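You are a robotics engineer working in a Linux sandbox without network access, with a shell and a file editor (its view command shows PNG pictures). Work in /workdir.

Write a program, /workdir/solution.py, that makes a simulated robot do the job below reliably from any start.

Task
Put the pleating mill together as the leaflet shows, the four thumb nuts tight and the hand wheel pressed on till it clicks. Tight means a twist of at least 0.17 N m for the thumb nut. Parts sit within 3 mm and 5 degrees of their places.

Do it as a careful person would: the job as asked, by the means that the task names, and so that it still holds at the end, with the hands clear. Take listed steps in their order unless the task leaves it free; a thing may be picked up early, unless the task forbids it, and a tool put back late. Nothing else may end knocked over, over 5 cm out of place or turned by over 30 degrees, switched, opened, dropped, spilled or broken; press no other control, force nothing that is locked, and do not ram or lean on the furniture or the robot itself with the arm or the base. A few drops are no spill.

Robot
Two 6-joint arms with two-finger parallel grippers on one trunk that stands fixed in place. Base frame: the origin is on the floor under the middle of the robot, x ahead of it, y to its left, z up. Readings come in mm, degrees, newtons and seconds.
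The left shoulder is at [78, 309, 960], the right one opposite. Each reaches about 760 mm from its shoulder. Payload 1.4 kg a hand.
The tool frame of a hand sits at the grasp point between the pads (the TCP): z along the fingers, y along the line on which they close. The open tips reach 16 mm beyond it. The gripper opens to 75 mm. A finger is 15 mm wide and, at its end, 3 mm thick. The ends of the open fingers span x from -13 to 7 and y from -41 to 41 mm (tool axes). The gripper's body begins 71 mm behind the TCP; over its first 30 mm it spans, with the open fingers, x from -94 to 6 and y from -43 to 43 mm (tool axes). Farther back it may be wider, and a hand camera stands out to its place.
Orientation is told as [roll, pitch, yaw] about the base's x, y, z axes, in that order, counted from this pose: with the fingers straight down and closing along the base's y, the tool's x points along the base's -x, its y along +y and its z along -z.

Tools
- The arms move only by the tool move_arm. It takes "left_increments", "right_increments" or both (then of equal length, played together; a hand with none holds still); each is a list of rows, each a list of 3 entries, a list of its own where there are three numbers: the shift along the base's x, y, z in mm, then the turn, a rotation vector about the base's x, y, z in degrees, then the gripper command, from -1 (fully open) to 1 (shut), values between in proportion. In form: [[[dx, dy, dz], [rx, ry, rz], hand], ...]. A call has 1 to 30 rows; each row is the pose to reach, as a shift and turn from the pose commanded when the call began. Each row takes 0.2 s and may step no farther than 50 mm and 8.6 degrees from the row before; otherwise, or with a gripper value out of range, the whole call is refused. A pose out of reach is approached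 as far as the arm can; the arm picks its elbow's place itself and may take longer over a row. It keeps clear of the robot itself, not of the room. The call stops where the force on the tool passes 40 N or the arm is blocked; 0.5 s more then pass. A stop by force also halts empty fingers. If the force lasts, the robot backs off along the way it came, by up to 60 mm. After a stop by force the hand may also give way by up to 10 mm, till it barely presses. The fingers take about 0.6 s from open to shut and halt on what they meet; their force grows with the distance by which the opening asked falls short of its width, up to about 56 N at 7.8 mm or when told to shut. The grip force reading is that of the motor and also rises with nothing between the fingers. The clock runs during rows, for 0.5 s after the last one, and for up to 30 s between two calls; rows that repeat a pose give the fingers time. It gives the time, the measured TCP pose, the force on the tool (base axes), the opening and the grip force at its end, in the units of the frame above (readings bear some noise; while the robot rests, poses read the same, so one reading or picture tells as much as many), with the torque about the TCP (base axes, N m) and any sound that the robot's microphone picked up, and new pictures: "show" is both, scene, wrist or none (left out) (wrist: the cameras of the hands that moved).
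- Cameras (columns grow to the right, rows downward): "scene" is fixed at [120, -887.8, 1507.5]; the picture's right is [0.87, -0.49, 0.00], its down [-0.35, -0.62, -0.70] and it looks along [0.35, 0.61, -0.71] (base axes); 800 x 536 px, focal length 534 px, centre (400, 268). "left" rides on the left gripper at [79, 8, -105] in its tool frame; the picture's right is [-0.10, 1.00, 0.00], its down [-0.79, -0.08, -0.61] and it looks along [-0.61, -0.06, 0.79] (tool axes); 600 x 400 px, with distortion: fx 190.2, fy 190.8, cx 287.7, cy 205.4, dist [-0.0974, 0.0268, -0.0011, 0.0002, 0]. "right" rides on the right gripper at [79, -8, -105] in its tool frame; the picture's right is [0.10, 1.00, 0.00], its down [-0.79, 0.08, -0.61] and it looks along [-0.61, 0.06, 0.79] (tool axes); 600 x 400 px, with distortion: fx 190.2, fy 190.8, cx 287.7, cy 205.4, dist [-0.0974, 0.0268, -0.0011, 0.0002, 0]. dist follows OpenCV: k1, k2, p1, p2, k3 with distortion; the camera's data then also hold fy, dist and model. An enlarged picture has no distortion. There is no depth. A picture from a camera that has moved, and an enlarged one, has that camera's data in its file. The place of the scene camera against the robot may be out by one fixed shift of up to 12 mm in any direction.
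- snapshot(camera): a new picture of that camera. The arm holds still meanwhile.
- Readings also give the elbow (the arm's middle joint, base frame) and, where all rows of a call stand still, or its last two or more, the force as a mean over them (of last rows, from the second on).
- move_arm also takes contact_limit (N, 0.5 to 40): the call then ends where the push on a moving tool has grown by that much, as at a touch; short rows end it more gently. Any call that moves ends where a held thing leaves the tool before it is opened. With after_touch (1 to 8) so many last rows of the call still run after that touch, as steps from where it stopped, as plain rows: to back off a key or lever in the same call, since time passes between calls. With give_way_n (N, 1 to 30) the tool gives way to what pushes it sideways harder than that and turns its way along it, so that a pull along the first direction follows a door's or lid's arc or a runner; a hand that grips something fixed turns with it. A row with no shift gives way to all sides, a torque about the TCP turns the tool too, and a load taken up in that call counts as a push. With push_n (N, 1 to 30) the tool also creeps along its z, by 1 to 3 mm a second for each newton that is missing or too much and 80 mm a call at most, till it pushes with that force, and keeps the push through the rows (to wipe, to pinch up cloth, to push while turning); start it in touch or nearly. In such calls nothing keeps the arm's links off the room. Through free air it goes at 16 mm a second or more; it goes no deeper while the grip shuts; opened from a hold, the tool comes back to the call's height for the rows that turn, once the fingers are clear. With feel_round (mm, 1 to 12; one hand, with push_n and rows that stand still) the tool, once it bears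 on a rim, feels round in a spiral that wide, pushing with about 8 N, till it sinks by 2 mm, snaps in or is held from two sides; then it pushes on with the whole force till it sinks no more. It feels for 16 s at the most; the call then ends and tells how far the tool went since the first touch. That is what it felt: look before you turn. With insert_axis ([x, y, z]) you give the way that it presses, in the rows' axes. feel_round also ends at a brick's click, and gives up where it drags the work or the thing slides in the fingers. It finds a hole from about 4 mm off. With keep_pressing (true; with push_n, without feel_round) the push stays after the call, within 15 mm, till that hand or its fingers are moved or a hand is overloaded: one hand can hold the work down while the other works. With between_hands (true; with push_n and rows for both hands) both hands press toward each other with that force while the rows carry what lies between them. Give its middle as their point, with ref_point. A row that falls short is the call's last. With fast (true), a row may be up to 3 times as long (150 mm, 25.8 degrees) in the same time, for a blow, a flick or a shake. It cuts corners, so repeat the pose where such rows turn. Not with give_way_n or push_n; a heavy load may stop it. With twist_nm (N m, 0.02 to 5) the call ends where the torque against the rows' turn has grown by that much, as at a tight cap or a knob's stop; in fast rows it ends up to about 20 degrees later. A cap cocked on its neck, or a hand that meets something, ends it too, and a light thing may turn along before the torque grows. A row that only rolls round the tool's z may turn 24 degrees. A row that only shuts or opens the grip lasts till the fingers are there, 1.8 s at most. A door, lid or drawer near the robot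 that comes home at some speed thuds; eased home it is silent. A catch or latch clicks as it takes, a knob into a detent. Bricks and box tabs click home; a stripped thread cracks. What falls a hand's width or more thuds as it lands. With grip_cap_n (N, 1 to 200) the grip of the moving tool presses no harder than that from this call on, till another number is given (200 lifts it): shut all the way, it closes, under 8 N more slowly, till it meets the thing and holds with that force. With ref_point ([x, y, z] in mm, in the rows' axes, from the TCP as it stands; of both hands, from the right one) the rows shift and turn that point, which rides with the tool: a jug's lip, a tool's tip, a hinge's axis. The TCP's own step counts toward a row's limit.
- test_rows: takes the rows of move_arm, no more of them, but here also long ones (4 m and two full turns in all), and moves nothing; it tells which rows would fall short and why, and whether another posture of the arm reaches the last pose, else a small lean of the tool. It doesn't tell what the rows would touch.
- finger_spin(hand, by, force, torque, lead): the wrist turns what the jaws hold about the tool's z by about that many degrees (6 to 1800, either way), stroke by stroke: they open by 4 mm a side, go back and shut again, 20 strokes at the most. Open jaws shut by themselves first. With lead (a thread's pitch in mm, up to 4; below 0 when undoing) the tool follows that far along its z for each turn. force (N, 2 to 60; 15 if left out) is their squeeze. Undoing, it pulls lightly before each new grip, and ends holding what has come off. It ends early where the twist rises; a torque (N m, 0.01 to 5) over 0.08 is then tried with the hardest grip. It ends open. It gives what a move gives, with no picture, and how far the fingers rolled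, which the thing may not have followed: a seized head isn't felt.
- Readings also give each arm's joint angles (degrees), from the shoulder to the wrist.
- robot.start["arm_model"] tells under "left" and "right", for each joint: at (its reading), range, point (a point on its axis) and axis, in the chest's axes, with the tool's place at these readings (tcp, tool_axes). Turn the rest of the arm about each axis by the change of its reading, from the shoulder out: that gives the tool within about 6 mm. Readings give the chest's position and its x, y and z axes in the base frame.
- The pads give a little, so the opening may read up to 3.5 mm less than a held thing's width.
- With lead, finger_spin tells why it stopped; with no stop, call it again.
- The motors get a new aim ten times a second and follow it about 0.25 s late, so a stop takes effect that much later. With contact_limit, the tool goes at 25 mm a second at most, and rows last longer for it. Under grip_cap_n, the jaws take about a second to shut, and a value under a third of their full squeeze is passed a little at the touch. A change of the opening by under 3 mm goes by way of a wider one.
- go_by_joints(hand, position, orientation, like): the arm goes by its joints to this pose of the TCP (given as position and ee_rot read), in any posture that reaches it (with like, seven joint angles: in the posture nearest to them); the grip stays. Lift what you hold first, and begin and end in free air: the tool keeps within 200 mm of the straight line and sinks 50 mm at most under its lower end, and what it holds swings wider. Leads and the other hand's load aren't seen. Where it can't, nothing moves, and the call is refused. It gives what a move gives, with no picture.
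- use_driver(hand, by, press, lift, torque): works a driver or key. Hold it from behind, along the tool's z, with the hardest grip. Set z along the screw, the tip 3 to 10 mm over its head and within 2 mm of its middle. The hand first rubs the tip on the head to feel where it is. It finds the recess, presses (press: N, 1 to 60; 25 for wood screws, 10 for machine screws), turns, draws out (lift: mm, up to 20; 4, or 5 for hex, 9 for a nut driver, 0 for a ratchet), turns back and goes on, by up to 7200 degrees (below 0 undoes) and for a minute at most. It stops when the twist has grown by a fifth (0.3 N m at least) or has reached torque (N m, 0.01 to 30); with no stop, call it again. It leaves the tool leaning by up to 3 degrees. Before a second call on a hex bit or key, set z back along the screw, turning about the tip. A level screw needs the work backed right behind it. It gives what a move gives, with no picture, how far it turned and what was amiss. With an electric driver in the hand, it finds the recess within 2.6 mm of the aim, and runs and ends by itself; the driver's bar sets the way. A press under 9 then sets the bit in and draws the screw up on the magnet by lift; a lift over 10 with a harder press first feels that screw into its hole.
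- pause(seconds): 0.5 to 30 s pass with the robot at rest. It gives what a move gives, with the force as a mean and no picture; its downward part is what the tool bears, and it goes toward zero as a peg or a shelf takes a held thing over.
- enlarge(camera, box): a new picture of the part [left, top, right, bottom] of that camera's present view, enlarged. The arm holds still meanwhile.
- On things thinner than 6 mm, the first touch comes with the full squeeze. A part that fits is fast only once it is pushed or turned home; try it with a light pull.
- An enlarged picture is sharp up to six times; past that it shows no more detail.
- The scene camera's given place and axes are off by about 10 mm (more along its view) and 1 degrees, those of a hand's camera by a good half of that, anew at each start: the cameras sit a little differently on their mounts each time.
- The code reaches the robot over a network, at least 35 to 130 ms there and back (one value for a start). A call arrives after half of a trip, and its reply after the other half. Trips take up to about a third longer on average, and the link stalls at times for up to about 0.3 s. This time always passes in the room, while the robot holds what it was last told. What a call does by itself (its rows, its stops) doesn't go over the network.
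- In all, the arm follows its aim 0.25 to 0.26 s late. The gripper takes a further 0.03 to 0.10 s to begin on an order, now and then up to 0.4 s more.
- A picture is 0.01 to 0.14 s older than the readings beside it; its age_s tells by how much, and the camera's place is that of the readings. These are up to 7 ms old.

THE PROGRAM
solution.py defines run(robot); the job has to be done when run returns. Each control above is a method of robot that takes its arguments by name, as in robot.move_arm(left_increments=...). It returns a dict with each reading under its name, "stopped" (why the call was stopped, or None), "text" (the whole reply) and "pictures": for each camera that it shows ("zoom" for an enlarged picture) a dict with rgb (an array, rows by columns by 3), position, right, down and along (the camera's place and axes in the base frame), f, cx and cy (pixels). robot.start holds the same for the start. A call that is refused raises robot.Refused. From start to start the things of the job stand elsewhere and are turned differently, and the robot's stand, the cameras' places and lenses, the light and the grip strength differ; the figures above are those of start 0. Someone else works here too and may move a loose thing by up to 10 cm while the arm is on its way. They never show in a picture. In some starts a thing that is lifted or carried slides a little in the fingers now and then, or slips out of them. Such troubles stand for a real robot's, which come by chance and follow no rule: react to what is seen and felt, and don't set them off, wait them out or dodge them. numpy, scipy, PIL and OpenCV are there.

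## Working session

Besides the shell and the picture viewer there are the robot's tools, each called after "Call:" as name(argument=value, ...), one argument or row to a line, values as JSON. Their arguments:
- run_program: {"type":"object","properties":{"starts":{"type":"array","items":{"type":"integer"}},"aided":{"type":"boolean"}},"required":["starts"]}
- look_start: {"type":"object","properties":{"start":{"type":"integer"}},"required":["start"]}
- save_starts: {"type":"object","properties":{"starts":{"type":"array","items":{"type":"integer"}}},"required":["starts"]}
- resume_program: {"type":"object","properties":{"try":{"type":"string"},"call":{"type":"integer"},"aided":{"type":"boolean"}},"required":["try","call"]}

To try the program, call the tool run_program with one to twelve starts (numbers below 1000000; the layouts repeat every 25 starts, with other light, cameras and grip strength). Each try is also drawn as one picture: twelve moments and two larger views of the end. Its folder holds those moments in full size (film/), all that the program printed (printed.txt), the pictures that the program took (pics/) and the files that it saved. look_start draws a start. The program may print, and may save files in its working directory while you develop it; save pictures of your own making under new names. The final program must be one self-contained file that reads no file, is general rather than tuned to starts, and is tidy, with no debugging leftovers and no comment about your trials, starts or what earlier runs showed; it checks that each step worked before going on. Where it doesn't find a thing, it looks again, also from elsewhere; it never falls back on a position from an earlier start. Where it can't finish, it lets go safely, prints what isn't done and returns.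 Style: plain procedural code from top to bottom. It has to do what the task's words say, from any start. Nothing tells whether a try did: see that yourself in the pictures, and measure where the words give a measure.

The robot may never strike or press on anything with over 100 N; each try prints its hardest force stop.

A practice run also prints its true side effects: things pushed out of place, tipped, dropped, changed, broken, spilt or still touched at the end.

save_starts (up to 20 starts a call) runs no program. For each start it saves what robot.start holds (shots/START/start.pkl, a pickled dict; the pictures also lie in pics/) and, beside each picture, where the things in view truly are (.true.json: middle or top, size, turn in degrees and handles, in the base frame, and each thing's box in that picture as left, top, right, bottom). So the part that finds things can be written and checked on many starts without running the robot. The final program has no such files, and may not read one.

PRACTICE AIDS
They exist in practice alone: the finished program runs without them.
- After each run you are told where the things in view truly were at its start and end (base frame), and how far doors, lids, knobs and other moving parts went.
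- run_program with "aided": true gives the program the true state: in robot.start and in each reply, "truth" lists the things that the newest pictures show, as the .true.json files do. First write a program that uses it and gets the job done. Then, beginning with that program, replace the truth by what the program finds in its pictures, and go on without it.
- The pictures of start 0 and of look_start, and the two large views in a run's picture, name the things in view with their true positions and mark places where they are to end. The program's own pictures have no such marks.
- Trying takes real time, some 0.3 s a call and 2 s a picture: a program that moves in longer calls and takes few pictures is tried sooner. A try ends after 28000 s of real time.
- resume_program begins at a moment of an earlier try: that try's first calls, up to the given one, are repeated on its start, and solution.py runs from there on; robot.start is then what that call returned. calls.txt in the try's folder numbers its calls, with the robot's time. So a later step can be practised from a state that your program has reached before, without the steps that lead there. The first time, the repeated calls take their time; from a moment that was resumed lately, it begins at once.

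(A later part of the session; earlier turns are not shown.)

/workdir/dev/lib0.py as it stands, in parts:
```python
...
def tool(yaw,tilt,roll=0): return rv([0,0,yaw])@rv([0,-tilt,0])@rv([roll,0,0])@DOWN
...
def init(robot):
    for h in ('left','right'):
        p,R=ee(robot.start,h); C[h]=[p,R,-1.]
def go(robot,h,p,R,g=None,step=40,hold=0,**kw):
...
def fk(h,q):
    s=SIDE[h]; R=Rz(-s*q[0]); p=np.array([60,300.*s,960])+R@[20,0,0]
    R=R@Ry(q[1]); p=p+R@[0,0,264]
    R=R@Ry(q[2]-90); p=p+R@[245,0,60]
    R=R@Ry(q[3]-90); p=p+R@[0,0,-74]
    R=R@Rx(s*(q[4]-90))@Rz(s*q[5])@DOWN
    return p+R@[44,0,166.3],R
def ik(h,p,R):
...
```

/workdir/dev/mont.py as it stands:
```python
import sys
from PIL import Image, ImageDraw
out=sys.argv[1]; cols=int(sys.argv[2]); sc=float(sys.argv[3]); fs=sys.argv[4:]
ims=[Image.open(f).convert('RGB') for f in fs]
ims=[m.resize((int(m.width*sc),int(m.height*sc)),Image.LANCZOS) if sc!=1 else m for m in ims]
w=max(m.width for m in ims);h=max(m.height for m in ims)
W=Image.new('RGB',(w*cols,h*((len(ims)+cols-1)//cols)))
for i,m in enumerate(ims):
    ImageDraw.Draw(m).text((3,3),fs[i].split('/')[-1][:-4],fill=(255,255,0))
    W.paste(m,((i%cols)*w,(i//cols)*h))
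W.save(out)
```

View /workdir/pics/m1.png

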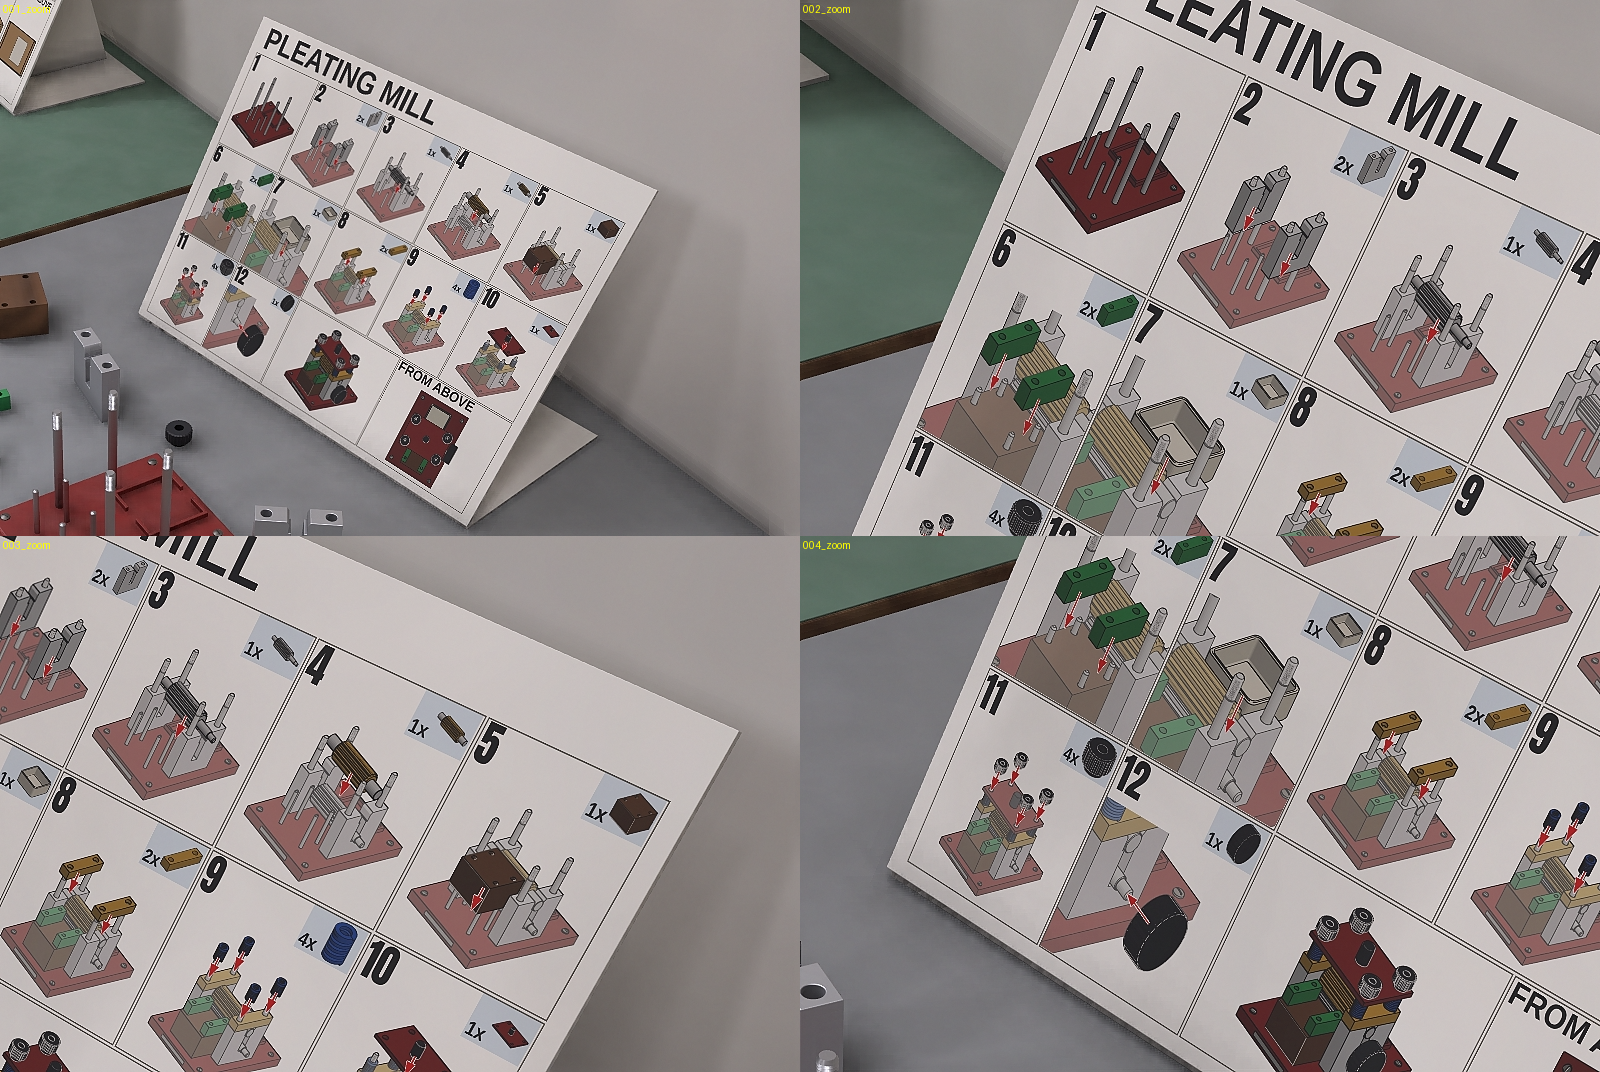

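View /workdir/pics/m2.png

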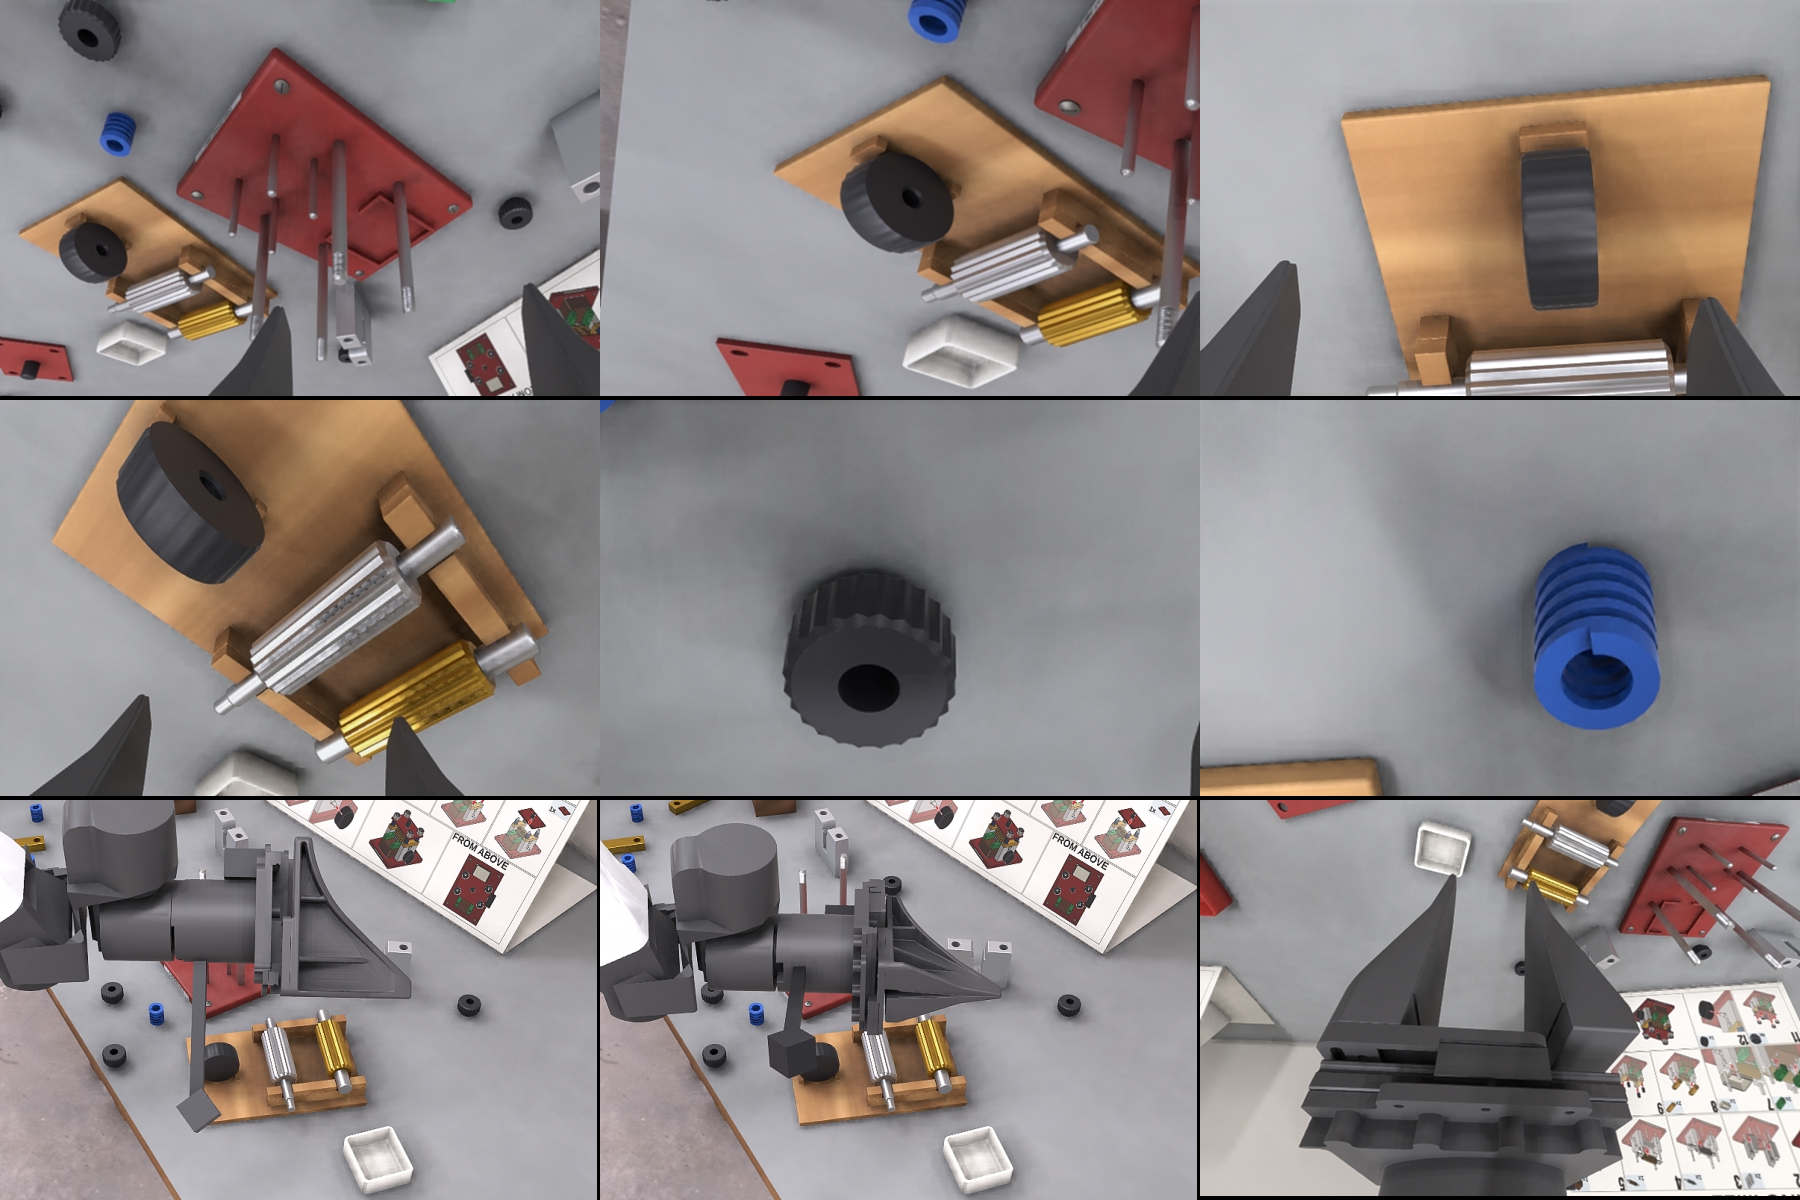

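```bash
cd /workdir/dev; python kinfit.py 2>&1 | grep -A2 '^all\|^+sag ' ; python - <<'E'
import pickle
L=pickle.load(open('../runs/004_start0/log.pkl','rb'))
print(set(l['tag'] for l in L), L[0].keys())
E
cd ..; python dev/mont.py pics/m1.png 4 0.5 shots/{0,1,2,3,4,5,6,7,8,9,10,11}/pics/000_scene.png
```

```text
+sag [1.37 1.52 0.99 0.15 0.14 0.12]
  B [ 577.22 -181.62  730.      0.31] cam [ 0.97  2.61 -5.1   0.59 -0.12 -0.43] off [ 0.15  1.79 -1.07 -2.08  0.31 -4.21]
  sag [-0.   -0.06 -0.2  -0.13 -0.37  0.  ] dir [-0. -0.  0. -0.  0. -0.] lash [ 0.  0. -0.  0.  0.  0.]
--
all [1.34 1.4  0.93 0.17 0.14 0.09]
  B [ 577.48 -181.57  730.      0.27] cam [ 0.95  2.19 -4.78  0.61 -0.13 -0.44] off [ 0.16  1.64 -0.94 -1.88  0.34 -4.18]
  sag [-0.   -0.06 -0.26 -0.27 -1.02  0.  ] dir [-0.04 -0.01  0.02 -0.05  0.05 -0.02] lash [ 0.    0.18 -0.1   0.01  0.19  0.03]
--
+sag [1.23 1.55 1.31 0.16 0.1  0.15]
  B [ 555.87 -185.86  730.      0.32] cam [ -4.4   -0.22 -11.94   0.04  -0.58   0.05] off [-0.28 -0.39 -4.21  3.05 -0.15 -4.08]
  sag [-0.    0.08  0.6  -1.07  1.61 -0.03] dir [-0. -0.  0. -0. -0. -0.] lash [-0. -0. -0.  0.  0. -0.]
--
all [0.92 1.22 1.2  0.18 0.1  0.13]
  B [ 558.02 -187.88  730.      0.26] cam [-4.53 -1.47 -9.71  0.01 -0.6   0.05] off [-0.28 -0.3  -5.04  3.21 -0.16 -4.15]
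  sag [-0.    0.13  0.56 -0.99 -0.34 -0.02] dir [-0.05  0.04  0.11 -0.02 -0.09 -0.02] lash [ 0.   -0.03 -0.56  0.8   0.35 -0.2 ]
{'feed block', 'catch tray', 'hand wheel', 'steel roller', 'top plate', 'basev', 'slotted cheek', 'pressure bar', 'die spring', 'brass roller', 'base', 'side guide'} dict_keys(['tag', 'cam', 'pic', 'r'])
```

View /workdir/pics/m1.png

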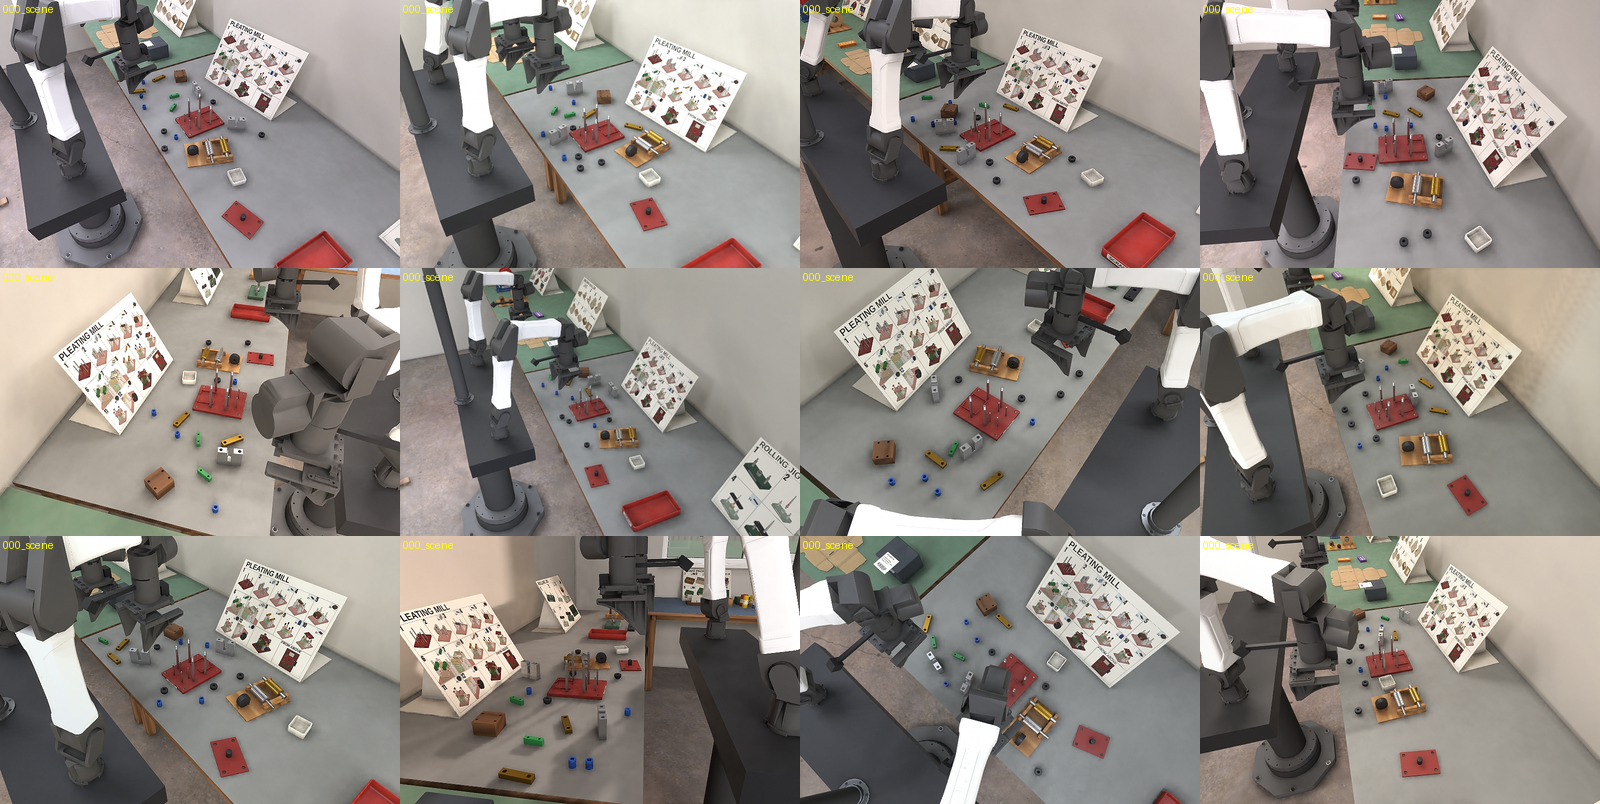

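```bash
cd /workdir; cat dev/lib0.py > solution.py; cat >> solution.py <<'E'
def run(robot):
    init(robot); log=[]; trk=[]; T0=time.time()
    def slim(r): return {k:v for k,v in r.items() if k not in('pictures','text','arm_model')}
    def shot(tag,cam,r,box):
        z=robot.enlarge(camera=cam,box=box)['pictures']['zoom']
        log.append(dict(tag=tag,cam=cam,pic=z,r=slim(r)))
    def mv(h,p,R,g=None,**k):
        r=go(robot,h,p,R,g,**k); trk.append((h,ik(h,p,R)[0],slim(r))); return r
    for h in ('right','left'): shot('fingers',h,robot.start,[170,150,410,310])
    r=mv('left',[400,330,1040],tool(0,12)); shot('survey','left',r,[140,10,440,210])
    r=mv('right',[400,-520,1040],tool(-10,12),g=-.5); shot('survey','right',r,[140,10,440,210]); shot('fingers','right',r,[170,150,410,310])
    r=mv('left',[420,80,1040],tool(-5,14),g=-.5); shot('survey','left',r,[140,10,440,210]); shot('fingers','left',r,[170,150,410,310])
    r=mv('left',[350,380,1040],tool(0,12),g=.4); shot('fingers','left',r,[170,150,410,310])
    r=mv('right',[420,-330,1040],tool(0,14),g=.4);  shot('fingers','right',r,[170,150,410,310])
    r=mv('right',[420,-330,1040],tool(0,14),g=-1,hold=3); shot('survey','right',r,[140,10,440,210])
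    r=mv('right',[420,-100,1040],tool(5,14)); shot('survey','right',r,[140,10,440,210])
    h='right'
    q0=ik(h,[520,-140,900],tool(15,25))[0]
    for a in [-3,0,.15,.3,.15,0,-.2,-.4,-.6,-.9,-1.2,-1.6,-1.8,-1.4,-1,-.6,-.2,0]:
        r=mv(h,*fk(h,q0+a))
    trk.append((h,q0,slim(robot.pause(seconds=2))))
    pickle.dump((log,trk),open('log.pkl','wb')); print('total',time.time()-T0,r['t'])
E
```

```text
(no output)
```

Call:
run_program(
  starts=[0,1,2,3,4,5,6,7,8,9,10,11],
)

```text
start 0: the program ran to its end; ended at 32 s after 37 calls; force stops 0; side effects: none; picture: runs/006_start0/film.png
truly, at the start (base frame, mm): steel roller middle [501.0, -353.0, 743.0], turned -16.0 degrees; brass roller middle [557.0, -366.0, 745.0], turned -21.0 degrees; slotted cheek middle [637.0, -11.0, 749.0], turned -7.0 degrees; pressure bar middle [405.0, 146.0, 726.0], turned -106.0 degrees; side guide middle [538.0, 26.0, 728.0], turned 81.0 degrees; slotted cheek middle [667.0, -287.0, 749.0], turned -125.0 degrees; pressure bar middle [534.0, 195.0, 726.0], turned 101.0 degrees; side guide middle [496.0, -46.0, 728.0], turned 127.0 degrees; feed block middle [630.0, 142.0, 738.0], turned 72.0 degrees; catch tray middle [523.0, -493.0, 731.0], turned 77.0 degrees; top plate middle [452.0, -626.0, 732.0], turned -73.0 degrees; die spring middle [386.0, 17.0, 730.0], turned -152.0 degrees; die spring middle [403.0, 99.0, 730.0], turned -146.0 degrees; die spring middle [427.0, -217.0, 730.0], turned 162.0 degrees; die spring middle [453.0, 198.0, 730.0], turned 54.0 degrees; hand wheel middle [445.0, -323.0, 747.0], turned 91.0 degrees
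truly, at the end (base frame, mm): steel roller middle [501.0, -353.0, 743.0], turned -16.0 degrees; brass roller middle [557.0, -366.0, 745.0], turned -21.0 degrees; slotted cheek middle [637.0, -11.0, 749.0], turned -7.0 degrees; pressure bar middle [405.0, 146.0, 726.0], turned -106.0 degrees; side guide middle [538.0, 26.0, 728.0], turned 81.0 degrees; slotted cheek middle [667.0, -287.0, 749.0], turned -125.0 degrees; pressure bar middle [534.0, 195.0, 726.0], turned 101.0 degrees; side guide middle [496.0, -46.0, 728.0], turned 127.0 degrees; feed block middle [630.0, 142.0, 738.0], turned 72.0 degrees; catch tray middle [523.0, -493.0, 731.0], turned 77.0 degrees; top plate middle [452.0, -626.0, 732.0], turned -73.0 degrees; die spring middle [386.0, 17.0, 730.0], turned -152.0 degrees; die spring middle [403.0, 99.0, 730.0], turned -146.0 degrees; die spring middle [427.0, -217.0, 730.0], turned 162.0 degrees; die spring middle [453.0, 198.0, 730.0], turned 54.0 degrees; hand wheel middle [445.0, -323.0, 747.0], turned 91.0 degrees
total 65.89101099967957 29.2

start 1: the program ran to its end; ended at 36 s after 37 calls; force stops 0; side effects: none; picture: runs/006_start1/film.png
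truly, at the start (base frame, mm): steel roller middle [614.0, -340.0, 743.0], turned 14.0 degrees; brass roller middle [669.0, -325.0, 745.0], turned 9.0 degrees; slotted cheek middle [578.0, 142.0, 749.0], turned -101.0 degrees; pressure bar middle [653.0, -207.0, 726.0], turned -144.0 degrees; side guide middle [477.0, -11.0, 728.0], turned -95.0 degrees; slotted cheek middle [370.0, -134.0, 749.0], turned 102.0 degrees; pressure bar middle [552.0, -43.0, 726.0], turned 108.0 degrees; side guide middle [435.0, 48.0, 728.0], turned 134.0 degrees; feed block middle [657.0, 24.0, 738.0], turned -115.0 degrees; catch tray middle [535.0, -470.0, 731.0], turned -92.0 degrees; top plate middle [447.0, -583.0, 732.0], turned -103.0 degrees; die spring middle [532.0, 62.0, 730.0], turned -128.0 degrees; die spring middle [497.0, 224.0, 730.0], turned -172.0 degrees; die spring middle [341.0, -240.0, 730.0], turned -82.0 degrees; die spring middle [332.0, -77.0, 730.0], turned 60.0 degrees; hand wheel middle [550.0, -342.0, 747.0], turned 120.0 degrees
truly, at the end (base frame, mm): steel roller middle [614.0, -340.0, 743.0], turned 14.0 degrees; brass roller middle [669.0, -325.0, 745.0], turned 9.0 degrees; slotted cheek middle [578.0, 142.0, 749.0], turned -101.0 degrees; pressure bar middle [653.0, -207.0, 726.0], turned -144.0 degrees; side guide middle [477.0, -11.0, 728.0], turned -95.0 degrees; slotted cheek middle [370.0, -134.0, 749.0], turned 102.0 degrees; pressure bar middle [552.0, -43.0, 726.0], turned 108.0 degrees; side guide middle [435.0, 48.0, 728.0], turned 134.0 degrees; feed block middle [657.0, 24.0, 738.0], turned -115.0 degrees; catch tray middle [535.0, -470.0, 731.0], turned -92.0 degrees; top plate middle [447.0, -583.0, 732.0], turned -103.0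 degrees; die spring middle [532.0, 62.0, 730.0], turned -128.0 degrees; die spring middle [497.0, 224.0, 730.0], turned -172.0 degrees; die spring middle [341.0, -240.0, 730.0], turned -82.0 degrees; die spring middle [332.0, -77.0, 730.0], turned 60.0 degrees; hand wheel middle [550.0, -342.0, 747.0], turned 120.0 degrees
total 72.13361716270447 33.1

start 2: the program ran to its end; ended at 34 s after 37 calls; force stops 0; side effects: none; picture: runs/006_start2/film.png
truly, at the start (base frame, mm): steel roller middle [556.0, -385.0, 743.0], turned 9.0 degrees; brass roller middle [612.0, -373.0, 745.0], turned 4.0 degrees; slotted cheek middle [357.0, -249.0, 749.0], turned -86.0 degrees; pressure bar middle [346.0, -162.0, 726.0], turned 47.0 degrees; side guide middle [626.0, -6.0, 728.0], turned 20.0 degrees; slotted cheek middle [393.0, -62.0, 749.0], turned 60.0 degrees; pressure bar middle [703.0, -88.0, 726.0], turned 16.0 degrees; side guide middle [477.0, 208.0, 728.0], turned -123.0 degrees; feed block middle [479.0, 35.0, 738.0], turned -139.0 degrees; catch tray middle [602.0, -589.0, 731.0], turned 78.0 degrees; top plate middle [410.0, -562.0, 732.0], turned -28.0 degrees; die spring middle [455.0, -36.0, 730.0], turned 98.0 degrees; die spring middle [527.0, 102.0, 730.0], turned 115.0 degrees; die spring middle [382.0, 5.0, 730.0], turned 175.0 degrees; die spring middle [340.0, 88.0, 730.0], turned -164.0 degrees; hand wheel middle [493.0, -382.0, 747.0], turned 115.0 degrees
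truly, at the end (base frame, mm): steel roller middle [556.0, -385.0, 743.0], turned 9.0 degrees; brass roller middle [612.0, -373.0, 745.0], turned 4.0 degrees; slotted cheek middle [357.0, -249.0, 749.0], turned -86.0 degrees; pressure bar middle [346.0, -162.0, 726.0], turned 47.0 degrees; side guide middle [626.0, -6.0, 728.0], turned 20.0 degrees; slotted cheek middle [393.0, -62.0, 749.0], turned 60.0 degrees; pressure bar middle [703.0, -88.0, 726.0], turned 16.0 degrees; side guide middle [477.0, 208.0, 728.0], turned -123.0 degrees; feed block middle [479.0, 35.0, 738.0], turned -139.0 degrees; catch tray middle [602.0, -589.0, 731.0], turned 78.0 degrees; top plate middle [410.0, -562.0, 732.0], turned -28.0 degrees; die spring middle [455.0, -36.0, 730.0], turned 98.0 degrees; die spring middle [527.0, 102.0, 730.0], turned 115.0 degrees; die spring middle [382.0, 5.0, 730.0], turned 175.0 degrees; die spring middle [340.0, 88.0, 730.0], turned -164.0 degrees; hand wheel middle [493.0, -382.0, 747.0], turned 115.0 degrees
total 70.06340503692627 31.8

start 3: the program ran to its end; ended at 31 s after 37 calls; force stops 0; side effects: none; picture: runs/006_start3/film.png
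truly, at the start (base frame, mm): steel roller middle [534.0, -268.0, 743.0], turned -9.0 degrees; brass roller middle [591.0, -275.0, 745.0], turned -14.0 degrees; slotted cheek middle [458.0, 289.0, 749.0], turned -67.0 degrees; pressure bar middle [476.0, 121.0, 726.0], turned 63.0 degrees; side guide middle [390.0, 231.0, 728.0], turned -87.0 degrees; slotted cheek middle [650.0, -109.0, 749.0], turned 121.0 degrees; pressure bar middle [576.0, 121.0, 726.0], turned -140.0 degrees; side guide middle [383.0, 156.0, 728.0], turned 178.0 degrees; feed block middle [636.0, 236.0, 738.0], turned -138.0 degrees; catch tray middle [681.0, -443.0, 731.0], turned 26.0 degrees; top plate middle [356.0, -126.0, 732.0], turned -9.0 degrees; die spring middle [458.0, 236.0, 730.0], turned 178.0 degrees; die spring middle [550.0, 37.0, 730.0], turned 26.0 degrees; die spring middle [453.0, 28.0, 730.0], turned -8.0 degrees; die spring middle [410.0, 49.0, 730.0], turned 127.0 degrees; hand wheel middle [475.0, -246.0, 747.0], turned 98.0 degrees
truly, at the end (base frame, mm): steel roller middle [534.0, -268.0, 743.0], turned -9.0 degrees; brass roller middle [591.0, -275.0, 745.0], turned -14.0 degrees; slotted cheek middle [458.0, 289.0, 749.0], turned -67.0 degrees; pressure bar middle [476.0, 121.0, 726.0], turned 63.0 degrees; side guide middle [390.0, 231.0, 728.0], turned -87.0 degrees; slotted cheek middle [650.0, -109.0, 749.0], turned 121.0 degrees; pressure bar middle [576.0, 121.0, 726.0], turned -140.0 degrees; side guide middle [383.0, 156.0, 728.0], turned 178.0 degrees; feed block middle [636.0, 236.0, 738.0], turned -138.0 degrees; catch tray middle [681.0, -443.0, 731.0], turned 26.0 degrees; top plate middle [356.0, -126.0, 732.0], turned -9.0 degrees;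 die spring middle [458.0, 236.0, 730.0], turned 178.0 degrees; die spring middle [550.0, 37.0, 730.0], turned 26.0 degrees; die spring middle [453.0, 28.0, 730.0], turned -8.0 degrees; die spring middle [410.0, 49.0, 730.0], turned 127.0 degrees; hand wheel middle [475.0, -246.0, 747.0], turned 98.0 degrees
total 66.68498492240906 28.3

start 4: the program ran to its end; ended at 33 s after 37 calls; force stops 0; side effects: none; picture: runs/006_start4/film.png
truly, at the start (base frame, mm): steel roller middle [559.0, -219.0, 743.0], turned 6.0 degrees; brass roller middle [616.0, -211.0, 745.0], turned 1.0 degrees; slotted cheek middle [430.0, 259.0, 749.0], turned -82.0 degrees; pressure bar middle [433.0, 182.0, 726.0], turned 129.0 degrees; side guide middle [487.0, 322.0, 728.0], turned -118.0 degrees; slotted cheek middle [360.0, 14.0, 749.0], turned 106.0 degrees; pressure bar middle [610.0, 137.0, 726.0], turned 160.0 degrees; side guide middle [536.0, 205.0, 728.0], turned 15.0 degrees; feed block middle [596.0, 384.0, 738.0], turned 58.0 degrees; catch tray middle [644.0, -71.0, 731.0], turned 102.0 degrees; top plate middle [397.0, -276.0, 732.0], turned -177.0 degrees; die spring middle [436.0, 413.0, 730.0], turned -149.0 degrees; die spring middle [473.0, -93.0, 730.0], turned 159.0 degrees; die spring middle [708.0, 136.0, 730.0], turned -22.0 degrees; die spring middle [603.0, 205.0, 730.0], turned 70.0 degrees; hand wheel middle [496.0, -212.0, 747.0], turned 112.0 degrees
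truly, at the end (base frame, mm): steel roller middle [559.0, -219.0, 743.0], turned 6.0 degrees; brass roller middle [616.0, -211.0, 745.0], turned 1.0 degrees; slotted cheek middle [430.0, 259.0, 749.0], turned -82.0 degrees; pressure bar middle [433.0, 182.0, 726.0], turned 129.0 degrees; side guide middle [487.0, 322.0, 728.0], turned -118.0 degrees; slotted cheek middle [360.0, 14.0, 749.0], turned 106.0 degrees; pressure bar middle [610.0, 137.0, 726.0], turned 160.0 degrees; side guide middle [536.0, 205.0, 728.0], turned 15.0 degrees; feed block middle [596.0, 384.0, 738.0], turned 58.0 degrees; catch tray middle [644.0, -71.0, 731.0], turned 102.0 degrees; top plate middle [397.0, -276.0, 732.0], turned -177.0 degrees; die spring middle [436.0, 413.0, 730.0], turned -149.0 degrees; die spring middle [473.0, -93.0, 730.0], turned 159.0 degrees; die spring middle [708.0, 136.0, 730.0], turned -22.0 degrees; die spring middle [603.0, 205.0, 730.0], turned 70.0 degrees; hand wheel middle [496.0, -212.0, 747.0], turned 112.0 degrees
total 50.248191356658936 30.0

start 5: the program ran to its end; ended at 32 s after 37 calls; force stops 0; side effects: none; picture: runs/006_start5/film.png
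truly, at the start (base frame, mm): steel roller middle [547.0, -386.0, 743.0], turned -14.0 degrees; brass roller middle [603.0, -398.0, 745.0], turned -19.0 degrees; slotted cheek middle [666.0, -57.0, 749.0], turned -180.0 degrees; pressure bar middle [556.0, 7.0, 726.0], turned -1.0 degrees; side guide middle [416.0, 218.0, 728.0], turned 173.0 degrees; slotted cheek middle [614.0, 68.0, 749.0], turned 91.0 degrees; pressure bar middle [499.0, 143.0, 726.0], turned -38.0 degrees; side guide middle [515.0, 249.0, 728.0], turned -26.0 degrees; feed block middle [597.0, 181.0, 738.0], turned -24.0 degrees; catch tray middle [551.0, -547.0, 731.0], turned 85.0 degrees; top plate middle [373.0, -540.0, 732.0], turned -97.0 degrees; die spring middle [459.0, -15.0, 730.0], turned -176.0 degrees; die spring middle [481.0, -260.0, 730.0], turned 101.0 degrees; die spring middle [354.0, 160.0, 730.0], turned -179.0 degrees; die spring middle [399.0, 60.0, 730.0], turned -59.0 degrees; hand wheel middle [490.0, -358.0, 747.0], turned 92.0 degrees
truly, at the end (base frame, mm): steel roller middle [547.0, -386.0, 743.0], turned -14.0 degrees; brass roller middle [603.0, -398.0, 745.0], turned -19.0 degrees; slotted cheek middle [666.0, -57.0, 749.0], turned -180.0 degrees; pressure bar middle [556.0, 7.0, 726.0], turned -1.0 degrees; side guide middle [416.0, 218.0, 728.0], turned 173.0 degrees; slotted cheek middle [614.0, 68.0, 749.0], turned 91.0 degrees; pressure bar middle [499.0, 143.0, 726.0], turned -38.0 degrees; side guide middle [515.0, 249.0, 728.0], turned -26.0 degrees; feed block middle [597.0, 181.0, 738.0], turned -24.0 degrees; catch tray middle [551.0, -547.0, 731.0], turned 85.0 degrees; top plate middle [373.0, -540.0, 732.0], turned -97.0 degrees; die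 spring middle [459.0, -15.0, 730.0], turned -176.0 degrees; die spring middle [481.0, -260.0, 730.0], turned 101.0 degrees; die spring middle [354.0, 160.0, 730.0], turned -179.0 degrees; die spring middle [399.0, 60.0, 730.0], turned -59.0 degrees; hand wheel middle [490.0, -358.0, 747.0], turned 92.0 degrees
total 65.24993014335632 29.1

start 6: the program ran to its end; ended at 33 s after 37 calls; force stops 0; side effects: none; picture: runs/006_start6/film.png
truly, at the start (base frame, mm): steel roller middle [608.0, -275.0, 743.0], turned 25.0 degrees; brass roller middle [659.0, -249.0, 745.0], turned 20.0 degrees; slotted cheek middle [684.0, -45.0, 749.0], turned -135.0 degrees; pressure bar middle [526.0, 136.0, 726.0], turned 88.0 degrees; side guide middle [351.0, 258.0, 728.0], turned -85.0 degrees; slotted cheek middle [458.0, 56.0, 749.0], turned 167.0 degrees; pressure bar middle [356.0, 96.0, 726.0], turned 164.0 degrees; side guide middle [505.0, 81.0, 728.0], turned -167.0 degrees; feed block middle [655.0, 210.0, 738.0], turned -48.0 degrees; catch tray middle [585.0, -503.0, 731.0], turned -94.0 degrees; top plate middle [445.0, -546.0, 732.0], turned 53.0 degrees; die spring middle [510.0, 199.0, 730.0], turned 112.0 degrees; die spring middle [368.0, -134.0, 730.0], turned 125.0 degrees; die spring middle [577.0, 261.0, 730.0], turned 164.0 degrees; die spring middle [454.0, 210.0, 730.0], turned 29.0 degrees; hand wheel middle [547.0, -290.0, 747.0], turned 132.0 degrees
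truly, at the end (base frame, mm): steel roller middle [608.0, -275.0, 743.0], turned 25.0 degrees; brass roller middle [659.0, -249.0, 745.0], turned 20.0 degrees; slotted cheek middle [684.0, -45.0, 749.0], turned -135.0 degrees; pressure bar middle [526.0, 136.0, 726.0], turned 88.0 degrees; side guide middle [351.0, 258.0, 728.0], turned -85.0 degrees; slotted cheek middle [458.0, 56.0, 749.0], turned 167.0 degrees; pressure bar middle [356.0, 96.0, 726.0], turned 164.0 degrees; side guide middle [505.0, 81.0, 728.0], turned -167.0 degrees; feed block middle [655.0, 210.0, 738.0], turned -48.0 degrees; catch tray middle [585.0, -503.0, 731.0], turned -94.0 degrees; top plate middle [445.0, -546.0, 732.0], turned 53.0 degrees; die spring middle [510.0, 199.0, 730.0], turned 112.0 degrees; die spring middle [368.0, -134.0, 730.0], turned 125.0 degrees; die spring middle [577.0, 261.0, 730.0], turned 164.0 degrees; die spring middle [454.0, 210.0, 730.0], turned 29.0 degrees; hand wheel middle [547.0, -290.0, 747.0], turned 132.0 degrees
total 65.84281611442566 30.2

start 7: the program ran to its end; ended at 34 s after 37 calls; force stops 0; side effects: none; picture: runs/006_start7/film.png
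truly, at the start (base frame, mm): steel roller middle [552.0, -288.0, 743.0], turned -12.0 degrees; brass roller middle [608.0, -298.0, 745.0], turned -17.0 degrees; slotted cheek middle [605.0, -54.0, 749.0], turned -9.0 degrees; pressure bar middle [692.0, 8.0, 726.0], turned -156.0 degrees; side guide middle [362.0, 163.0, 728.0], turned -15.0 degrees; slotted cheek middle [457.0, 212.0, 749.0], turned -153.0 degrees; pressure bar middle [672.0, -146.0, 726.0], turned -125.0 degrees; side guide middle [656.0, 173.0, 728.0], turned -105.0 degrees; feed block middle [627.0, 280.0, 738.0], turned 32.0 degrees; catch tray middle [381.0, -361.0, 731.0], turned 89.0 degrees; top plate middle [600.0, -473.0, 732.0], turned 96.0 degrees; die spring middle [400.0, 234.0, 730.0], turned 161.0 degrees; die spring middle [344.0, -187.0, 730.0], turned -9.0 degrees; die spring middle [513.0, 107.0, 730.0], turned -133.0 degrees; die spring middle [571.0, 156.0, 730.0], turned 100.0 degrees; hand wheel middle [494.0, -262.0, 747.0], turned 94.0 degrees
truly, at the end (base frame, mm): steel roller middle [552.0, -288.0, 743.0], turned -12.0 degrees; brass roller middle [608.0, -298.0, 745.0], turned -17.0 degrees; slotted cheek middle [605.0, -54.0, 749.0], turned -9.0 degrees; pressure bar middle [692.0, 8.0, 726.0], turned -156.0 degrees; side guide middle [362.0, 163.0, 728.0], turned -15.0 degrees; slotted cheek middle [457.0, 212.0, 749.0], turned -153.0 degrees; pressure bar middle [672.0, -146.0, 726.0], turned -125.0 degrees; side guide middle [656.0, 173.0, 728.0], turned -105.0 degrees; feed block middle [627.0, 280.0, 738.0], turned 32.0 degrees; catch tray middle [381.0, -361.0, 731.0], turned 89.0 degrees; top plate middle [600.0, -473.0, 732.0], turned 96.0 degrees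; die spring middle [400.0, 234.0, 730.0], turned 161.0 degrees; die spring middle [344.0, -187.0, 730.0], turned -9.0 degrees; die spring middle [513.0, 107.0, 730.0], turned -133.0 degrees; die spring middle [571.0, 156.0, 730.0], turned 100.0 degrees; hand wheel middle [494.0, -262.0, 747.0], turned 94.0 degrees
total 65.59821462631226 31.7

start 8: the program ran to its end; ended at 33 s after 37 calls; force stops 0; side effects: none; picture: runs/006_start8/film.png
truly, at the start (base frame, mm): steel roller middle [591.0, -322.0, 743.0], turned -5.0 degrees; brass roller middle [649.0, -325.0, 745.0], turned -10.0 degrees; slotted cheek middle [403.0, 87.0, 749.0], turned 39.0 degrees; pressure bar middle [403.0, 226.0, 726.0], turned 118.0 degrees; side guide middle [518.0, 261.0, 728.0], turned 170.0 degrees; slotted cheek middle [675.0, -70.0, 749.0], turned 27.0 degrees; pressure bar middle [336.0, 169.0, 726.0], turned -177.0 degrees; side guide middle [355.0, 296.0, 728.0], turned 14.0 degrees; feed block middle [598.0, 155.0, 738.0], turned -78.0 degrees; catch tray middle [590.0, -469.0, 731.0], turned 10.0 degrees; top plate middle [373.0, -405.0, 732.0], turned -116.0 degrees; die spring middle [444.0, -208.0, 730.0], turned 57.0 degrees; die spring middle [335.0, -133.0, 730.0], turned 125.0 degrees; die spring middle [584.0, 87.0, 730.0], turned -136.0 degrees; die spring middle [648.0, 3.0, 730.0], turned 160.0 degrees; hand wheel middle [531.0, -304.0, 747.0], turned 101.0 degrees
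truly, at the end (base frame, mm): steel roller middle [591.0, -322.0, 743.0], turned -5.0 degrees; brass roller middle [649.0, -325.0, 745.0], turned -10.0 degrees; slotted cheek middle [403.0, 87.0, 749.0], turned 39.0 degrees; pressure bar middle [403.0, 226.0, 726.0], turned 118.0 degrees; side guide middle [518.0, 261.0, 728.0], turned 170.0 degrees; slotted cheek middle [675.0, -70.0, 749.0], turned 27.0 degrees; pressure bar middle [336.0, 169.0, 726.0], turned -177.0 degrees; side guide middle [355.0, 296.0, 728.0], turned 14.0 degrees; feed block middle [598.0, 155.0, 738.0], turned -78.0 degrees; catch tray middle [590.0, -469.0, 731.0], turned 10.0 degrees; top plate middle [373.0, -405.0, 732.0], turned -116.0 degrees; die spring middle [444.0, -208.0, 730.0], turned 57.0 degrees; die spring middle [335.0, -133.0, 730.0], turned 125.0 degrees; die spring middle [584.0, 87.0, 730.0], turned -136.0 degrees; die spring middle [648.0, 3.0, 730.0], turned 160.0 degrees; hand wheel middle [531.0, -304.0, 747.0], turned 101.0 degrees
total 68.67195796966553 30.6

start 9: the program ran to its end; ended at 33 s after 37 calls; force stops 0; side effects: none; picture: runs/006_start9/film.png
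truly, at the start (base frame, mm): steel roller middle [528.0, -317.0, 743.0], turned 21.0 degrees; brass roller middle [581.0, -294.0, 745.0], turned 16.0 degrees; slotted cheek middle [398.0, 153.0, 749.0], turned -169.0 degrees; pressure bar middle [489.0, 141.0, 726.0], turned -157.0 degrees; side guide middle [661.0, 40.0, 728.0], turned 66.0 degrees; slotted cheek middle [687.0, -149.0, 749.0], turned -111.0 degrees; pressure bar middle [539.0, 342.0, 726.0], turned -97.0 degrees; side guide middle [545.0, 226.0, 728.0], turned -96.0 degrees; feed block middle [671.0, 187.0, 738.0], turned -1.0 degrees; catch tray middle [400.0, -495.0, 731.0], turned -158.0 degrees; top plate middle [353.0, -325.0, 732.0], turned 100.0 degrees; die spring middle [440.0, 291.0, 730.0], turned -154.0 degrees; die spring middle [340.0, 59.0, 730.0], turned 118.0 degrees; die spring middle [648.0, -25.0, 730.0], turned 39.0 degrees; die spring middle [405.0, 289.0, 730.0], turned -113.0 degrees; hand wheel middle [465.0, -327.0, 747.0], turned 127.0 degrees
truly, at the end (base frame, mm): steel roller middle [528.0, -317.0, 743.0], turned 21.0 degrees; brass roller middle [581.0, -294.0, 745.0], turned 16.0 degrees; slotted cheek middle [398.0, 153.0, 749.0], turned -169.0 degrees; pressure bar middle [489.0, 141.0, 726.0], turned -157.0 degrees; side guide middle [661.0, 40.0, 728.0], turned 66.0 degrees; slotted cheek middle [687.0, -149.0, 749.0], turned -111.0 degrees; pressure bar middle [539.0, 342.0, 726.0], turned -97.0 degrees; side guide middle [545.0, 226.0, 728.0], turned -96.0 degrees; feed block middle [671.0, 187.0, 738.0], turned -1.0 degrees; catch tray middle [400.0, -495.0, 731.0], turned -158.0 degrees; top plate middle [353.0, -325.0, 732.0], turned 100.0 degrees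; die spring middle [440.0, 291.0, 730.0], turned -154.0 degrees; die spring middle [340.0, 59.0, 730.0], turned 118.0 degrees; die spring middle [648.0, -25.0, 730.0], turned 39.0 degrees; die spring middle [405.0, 289.0, 730.0], turned -113.0 degrees; hand wheel middle [465.0, -327.0, 747.0], turned 127.0 degrees
total 47.32747006416321 30.3

start 10: the program ran to its end; ended at 33 s after 37 calls; force stops 0; side effects: none; picture: runs/006_start10/film.png
truly, at the start (base frame, mm): steel roller middle [449.0, -244.0, 743.0], turned 7.0 degrees; brass roller middle [506.0, -234.0, 745.0], turned 2.0 degrees; slotted cheek middle [403.0, 16.0, 749.0], turned -71.0 degrees; pressure bar middle [663.0, 86.0, 726.0], turned 177.0 degrees; side guide middle [453.0, 110.0, 728.0], turned -164.0 degrees; slotted cheek middle [380.0, 146.0, 749.0], turned 167.0 degrees; pressure bar middle [465.0, 284.0, 726.0], turned -59.0 degrees; side guide middle [432.0, 215.0, 728.0], turned 145.0 degrees; feed block middle [664.0, 174.0, 738.0], turned -104.0 degrees; catch tray middle [673.0, -155.0, 731.0], turned 5.0 degrees; top plate middle [542.0, -418.0, 732.0], turned 110.0 degrees; die spring middle [542.0, 106.0, 730.0], turned -64.0 degrees; die spring middle [566.0, 183.0, 730.0], turned -19.0 degrees; die spring middle [378.0, -127.0, 730.0], turned 169.0 degrees; die spring middle [353.0, 72.0, 730.0], turned 123.0 degrees; hand wheel middle [386.0, -239.0, 747.0], turned 114.0 degrees
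truly, at the end (base frame, mm): steel roller middle [449.0, -244.0, 743.0], turned 7.0 degrees; brass roller middle [506.0, -234.0, 745.0], turned 2.0 degrees; slotted cheek middle [403.0, 16.0, 749.0], turned -71.0 degrees; pressure bar middle [663.0, 86.0, 726.0], turned 177.0 degrees; side guide middle [453.0, 110.0, 728.0], turned -164.0 degrees; slotted cheek middle [380.0, 146.0, 749.0], turned 167.0 degrees; pressure bar middle [465.0, 284.0, 726.0], turned -59.0 degrees; side guide middle [432.0, 215.0, 728.0], turned 145.0 degrees; feed block middle [664.0, 174.0, 738.0], turned -104.0 degrees; catch tray middle [673.0, -155.0, 731.0], turned 5.0 degrees; top plate middle [542.0, -418.0, 732.0], turned 110.0 degrees; die spring middle [542.0, 106.0, 730.0], turned -64.0 degrees; die spring middle [566.0, 183.0, 730.0], turned -19.0 degrees; die spring middle [378.0, -127.0, 730.0], turned 169.0 degrees; die spring middle [353.0, 72.0, 730.0], turned 123.0 degrees; hand wheel middle [386.0, -239.0, 747.0], turned 114.0 degrees
total 46.556459188461304 30.7

start 11: the program ran to its end; ended at 32 s after 37 calls; force stops 0; side effects: none; picture: runs/006_start11/film.png
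truly, at the start (base frame, mm): steel roller middle [542.0, -357.0, 743.0], turned 7.0 degrees; brass roller middle [599.0, -347.0, 745.0], turned 2.0 degrees; slotted cheek middle [560.0, 31.0, 749.0], turned -16.0 degrees; pressure bar middle [631.0, 53.0, 726.0], turned -10.0 degrees; side guide middle [618.0, 213.0, 728.0], turned -138.0 degrees; slotted cheek middle [710.0, 178.0, 749.0], turned 22.0 degrees; pressure bar middle [439.0, 147.0, 726.0], turned 62.0 degrees; side guide middle [422.0, 50.0, 728.0], turned 109.0 degrees; feed block middle [486.0, 269.0, 738.0], turned 30.0 degrees; catch tray middle [523.0, -244.0, 731.0], turned 96.0 degrees; top plate middle [541.0, -576.0, 732.0], turned -10.0 degrees; die spring middle [392.0, 88.0, 730.0], turned -100.0 degrees; die spring middle [514.0, 132.0, 730.0], turned -119.0 degrees; die spring middle [584.0, 134.0, 730.0], turned -165.0 degrees; die spring middle [437.0, -145.0, 730.0], turned -46.0 degrees; hand wheel middle [479.0, -351.0, 747.0], turned 113.0 degrees
truly, at the end (base frame, mm): steel roller middle [542.0, -357.0, 743.0], turned 7.0 degrees; brass roller middle [599.0, -347.0, 745.0], turned 2.0 degrees; slotted cheek middle [560.0, 31.0, 749.0], turned -16.0 degrees; pressure bar middle [631.0, 53.0, 726.0], turned -10.0 degrees; side guide middle [618.0, 213.0, 728.0], turned -138.0 degrees; slotted cheek middle [710.0, 178.0, 749.0], turned 22.0 degrees; pressure bar middle [439.0, 147.0, 726.0], turned 62.0 degrees; side guide middle [422.0, 50.0, 728.0], turned 109.0 degrees; feed block middle [486.0, 269.0, 738.0], turned 30.0 degrees; catch tray middle [523.0, -244.0, 731.0], turned 96.0 degrees; top plate middle [541.0, -576.0, 732.0], turned -10.0 degrees; die spring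 middle [392.0, 88.0, 730.0], turned -100.0 degrees; die spring middle [514.0, 132.0, 730.0], turned -119.0 degrees; die spring middle [584.0, 134.0, 730.0], turned -165.0 degrees; die spring middle [437.0, -145.0, 730.0], turned -46.0 degrees; hand wheel middle [479.0, -351.0, 747.0], turned 113.0 degrees
total 46.28993082046509 29.6
```

```bash
cd /workdir; ls -la --time-style=full-iso runs
```

```text
total 72
drwxr-xr-x 18 agent agent 4096 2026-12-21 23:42:26.027469894 +0000 .
drwxr-xr-x  8 agent agent 4096 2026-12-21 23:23:50.995439861 +0000 ..
drwxr-xr-x  4 agent agent 4096 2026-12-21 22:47:26.279381017 +0000 001_start0
drwxr-xr-x  4 agent agent 4096 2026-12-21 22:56:16.963395311 +0000 003_start0
drwxr-xr-x  4 agent agent 4096 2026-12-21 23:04:08.947408023 +0000 004_start0
drwxr-xr-x  4 agent agent 4096 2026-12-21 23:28:33.667447475 +0000 005_start0
drwxr-xr-x  4 agent agent 4096 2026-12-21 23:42:25.375469877 +0000 006_start0
drwxr-xr-x  4 agent agent 4096 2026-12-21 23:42:58.279470763 +0000 006_start1
drwxr-xr-x  4 agent agent 4096 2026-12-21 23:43:22.871471425 +0000 006_start10
drwxr-xr-x  4 agent agent 4096 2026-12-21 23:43:21.239471381 +0000 006_start11
drwxr-xr-x  4 agent agent 4096 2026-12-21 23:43:01.783470857 +0000 006_start2
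drwxr-xr-x  4 agent agent 4096 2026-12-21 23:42:58.083470758 +0000 006_start3
drwxr-xr-x  4 agent agent 4096 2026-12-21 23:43:18.015471294 +0000 006_start4
drwxr-xr-x  4 agent agent 4096 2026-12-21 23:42:26.087469896 +0000 006_start5
drwxr-xr-x  4 agent agent 4096 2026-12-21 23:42:57.731470748 +0000 006_start6
drwxr-xr-x  4 agent agent 4096 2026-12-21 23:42:26.395469904 +0000 006_start7
drwxr-xr-x  4 agent agent 4096 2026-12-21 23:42:29.283469982 +0000 006_start8
drwxr-xr-x  4 agent agent 4096 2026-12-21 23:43:22.587471418 +0000 006_start9
```

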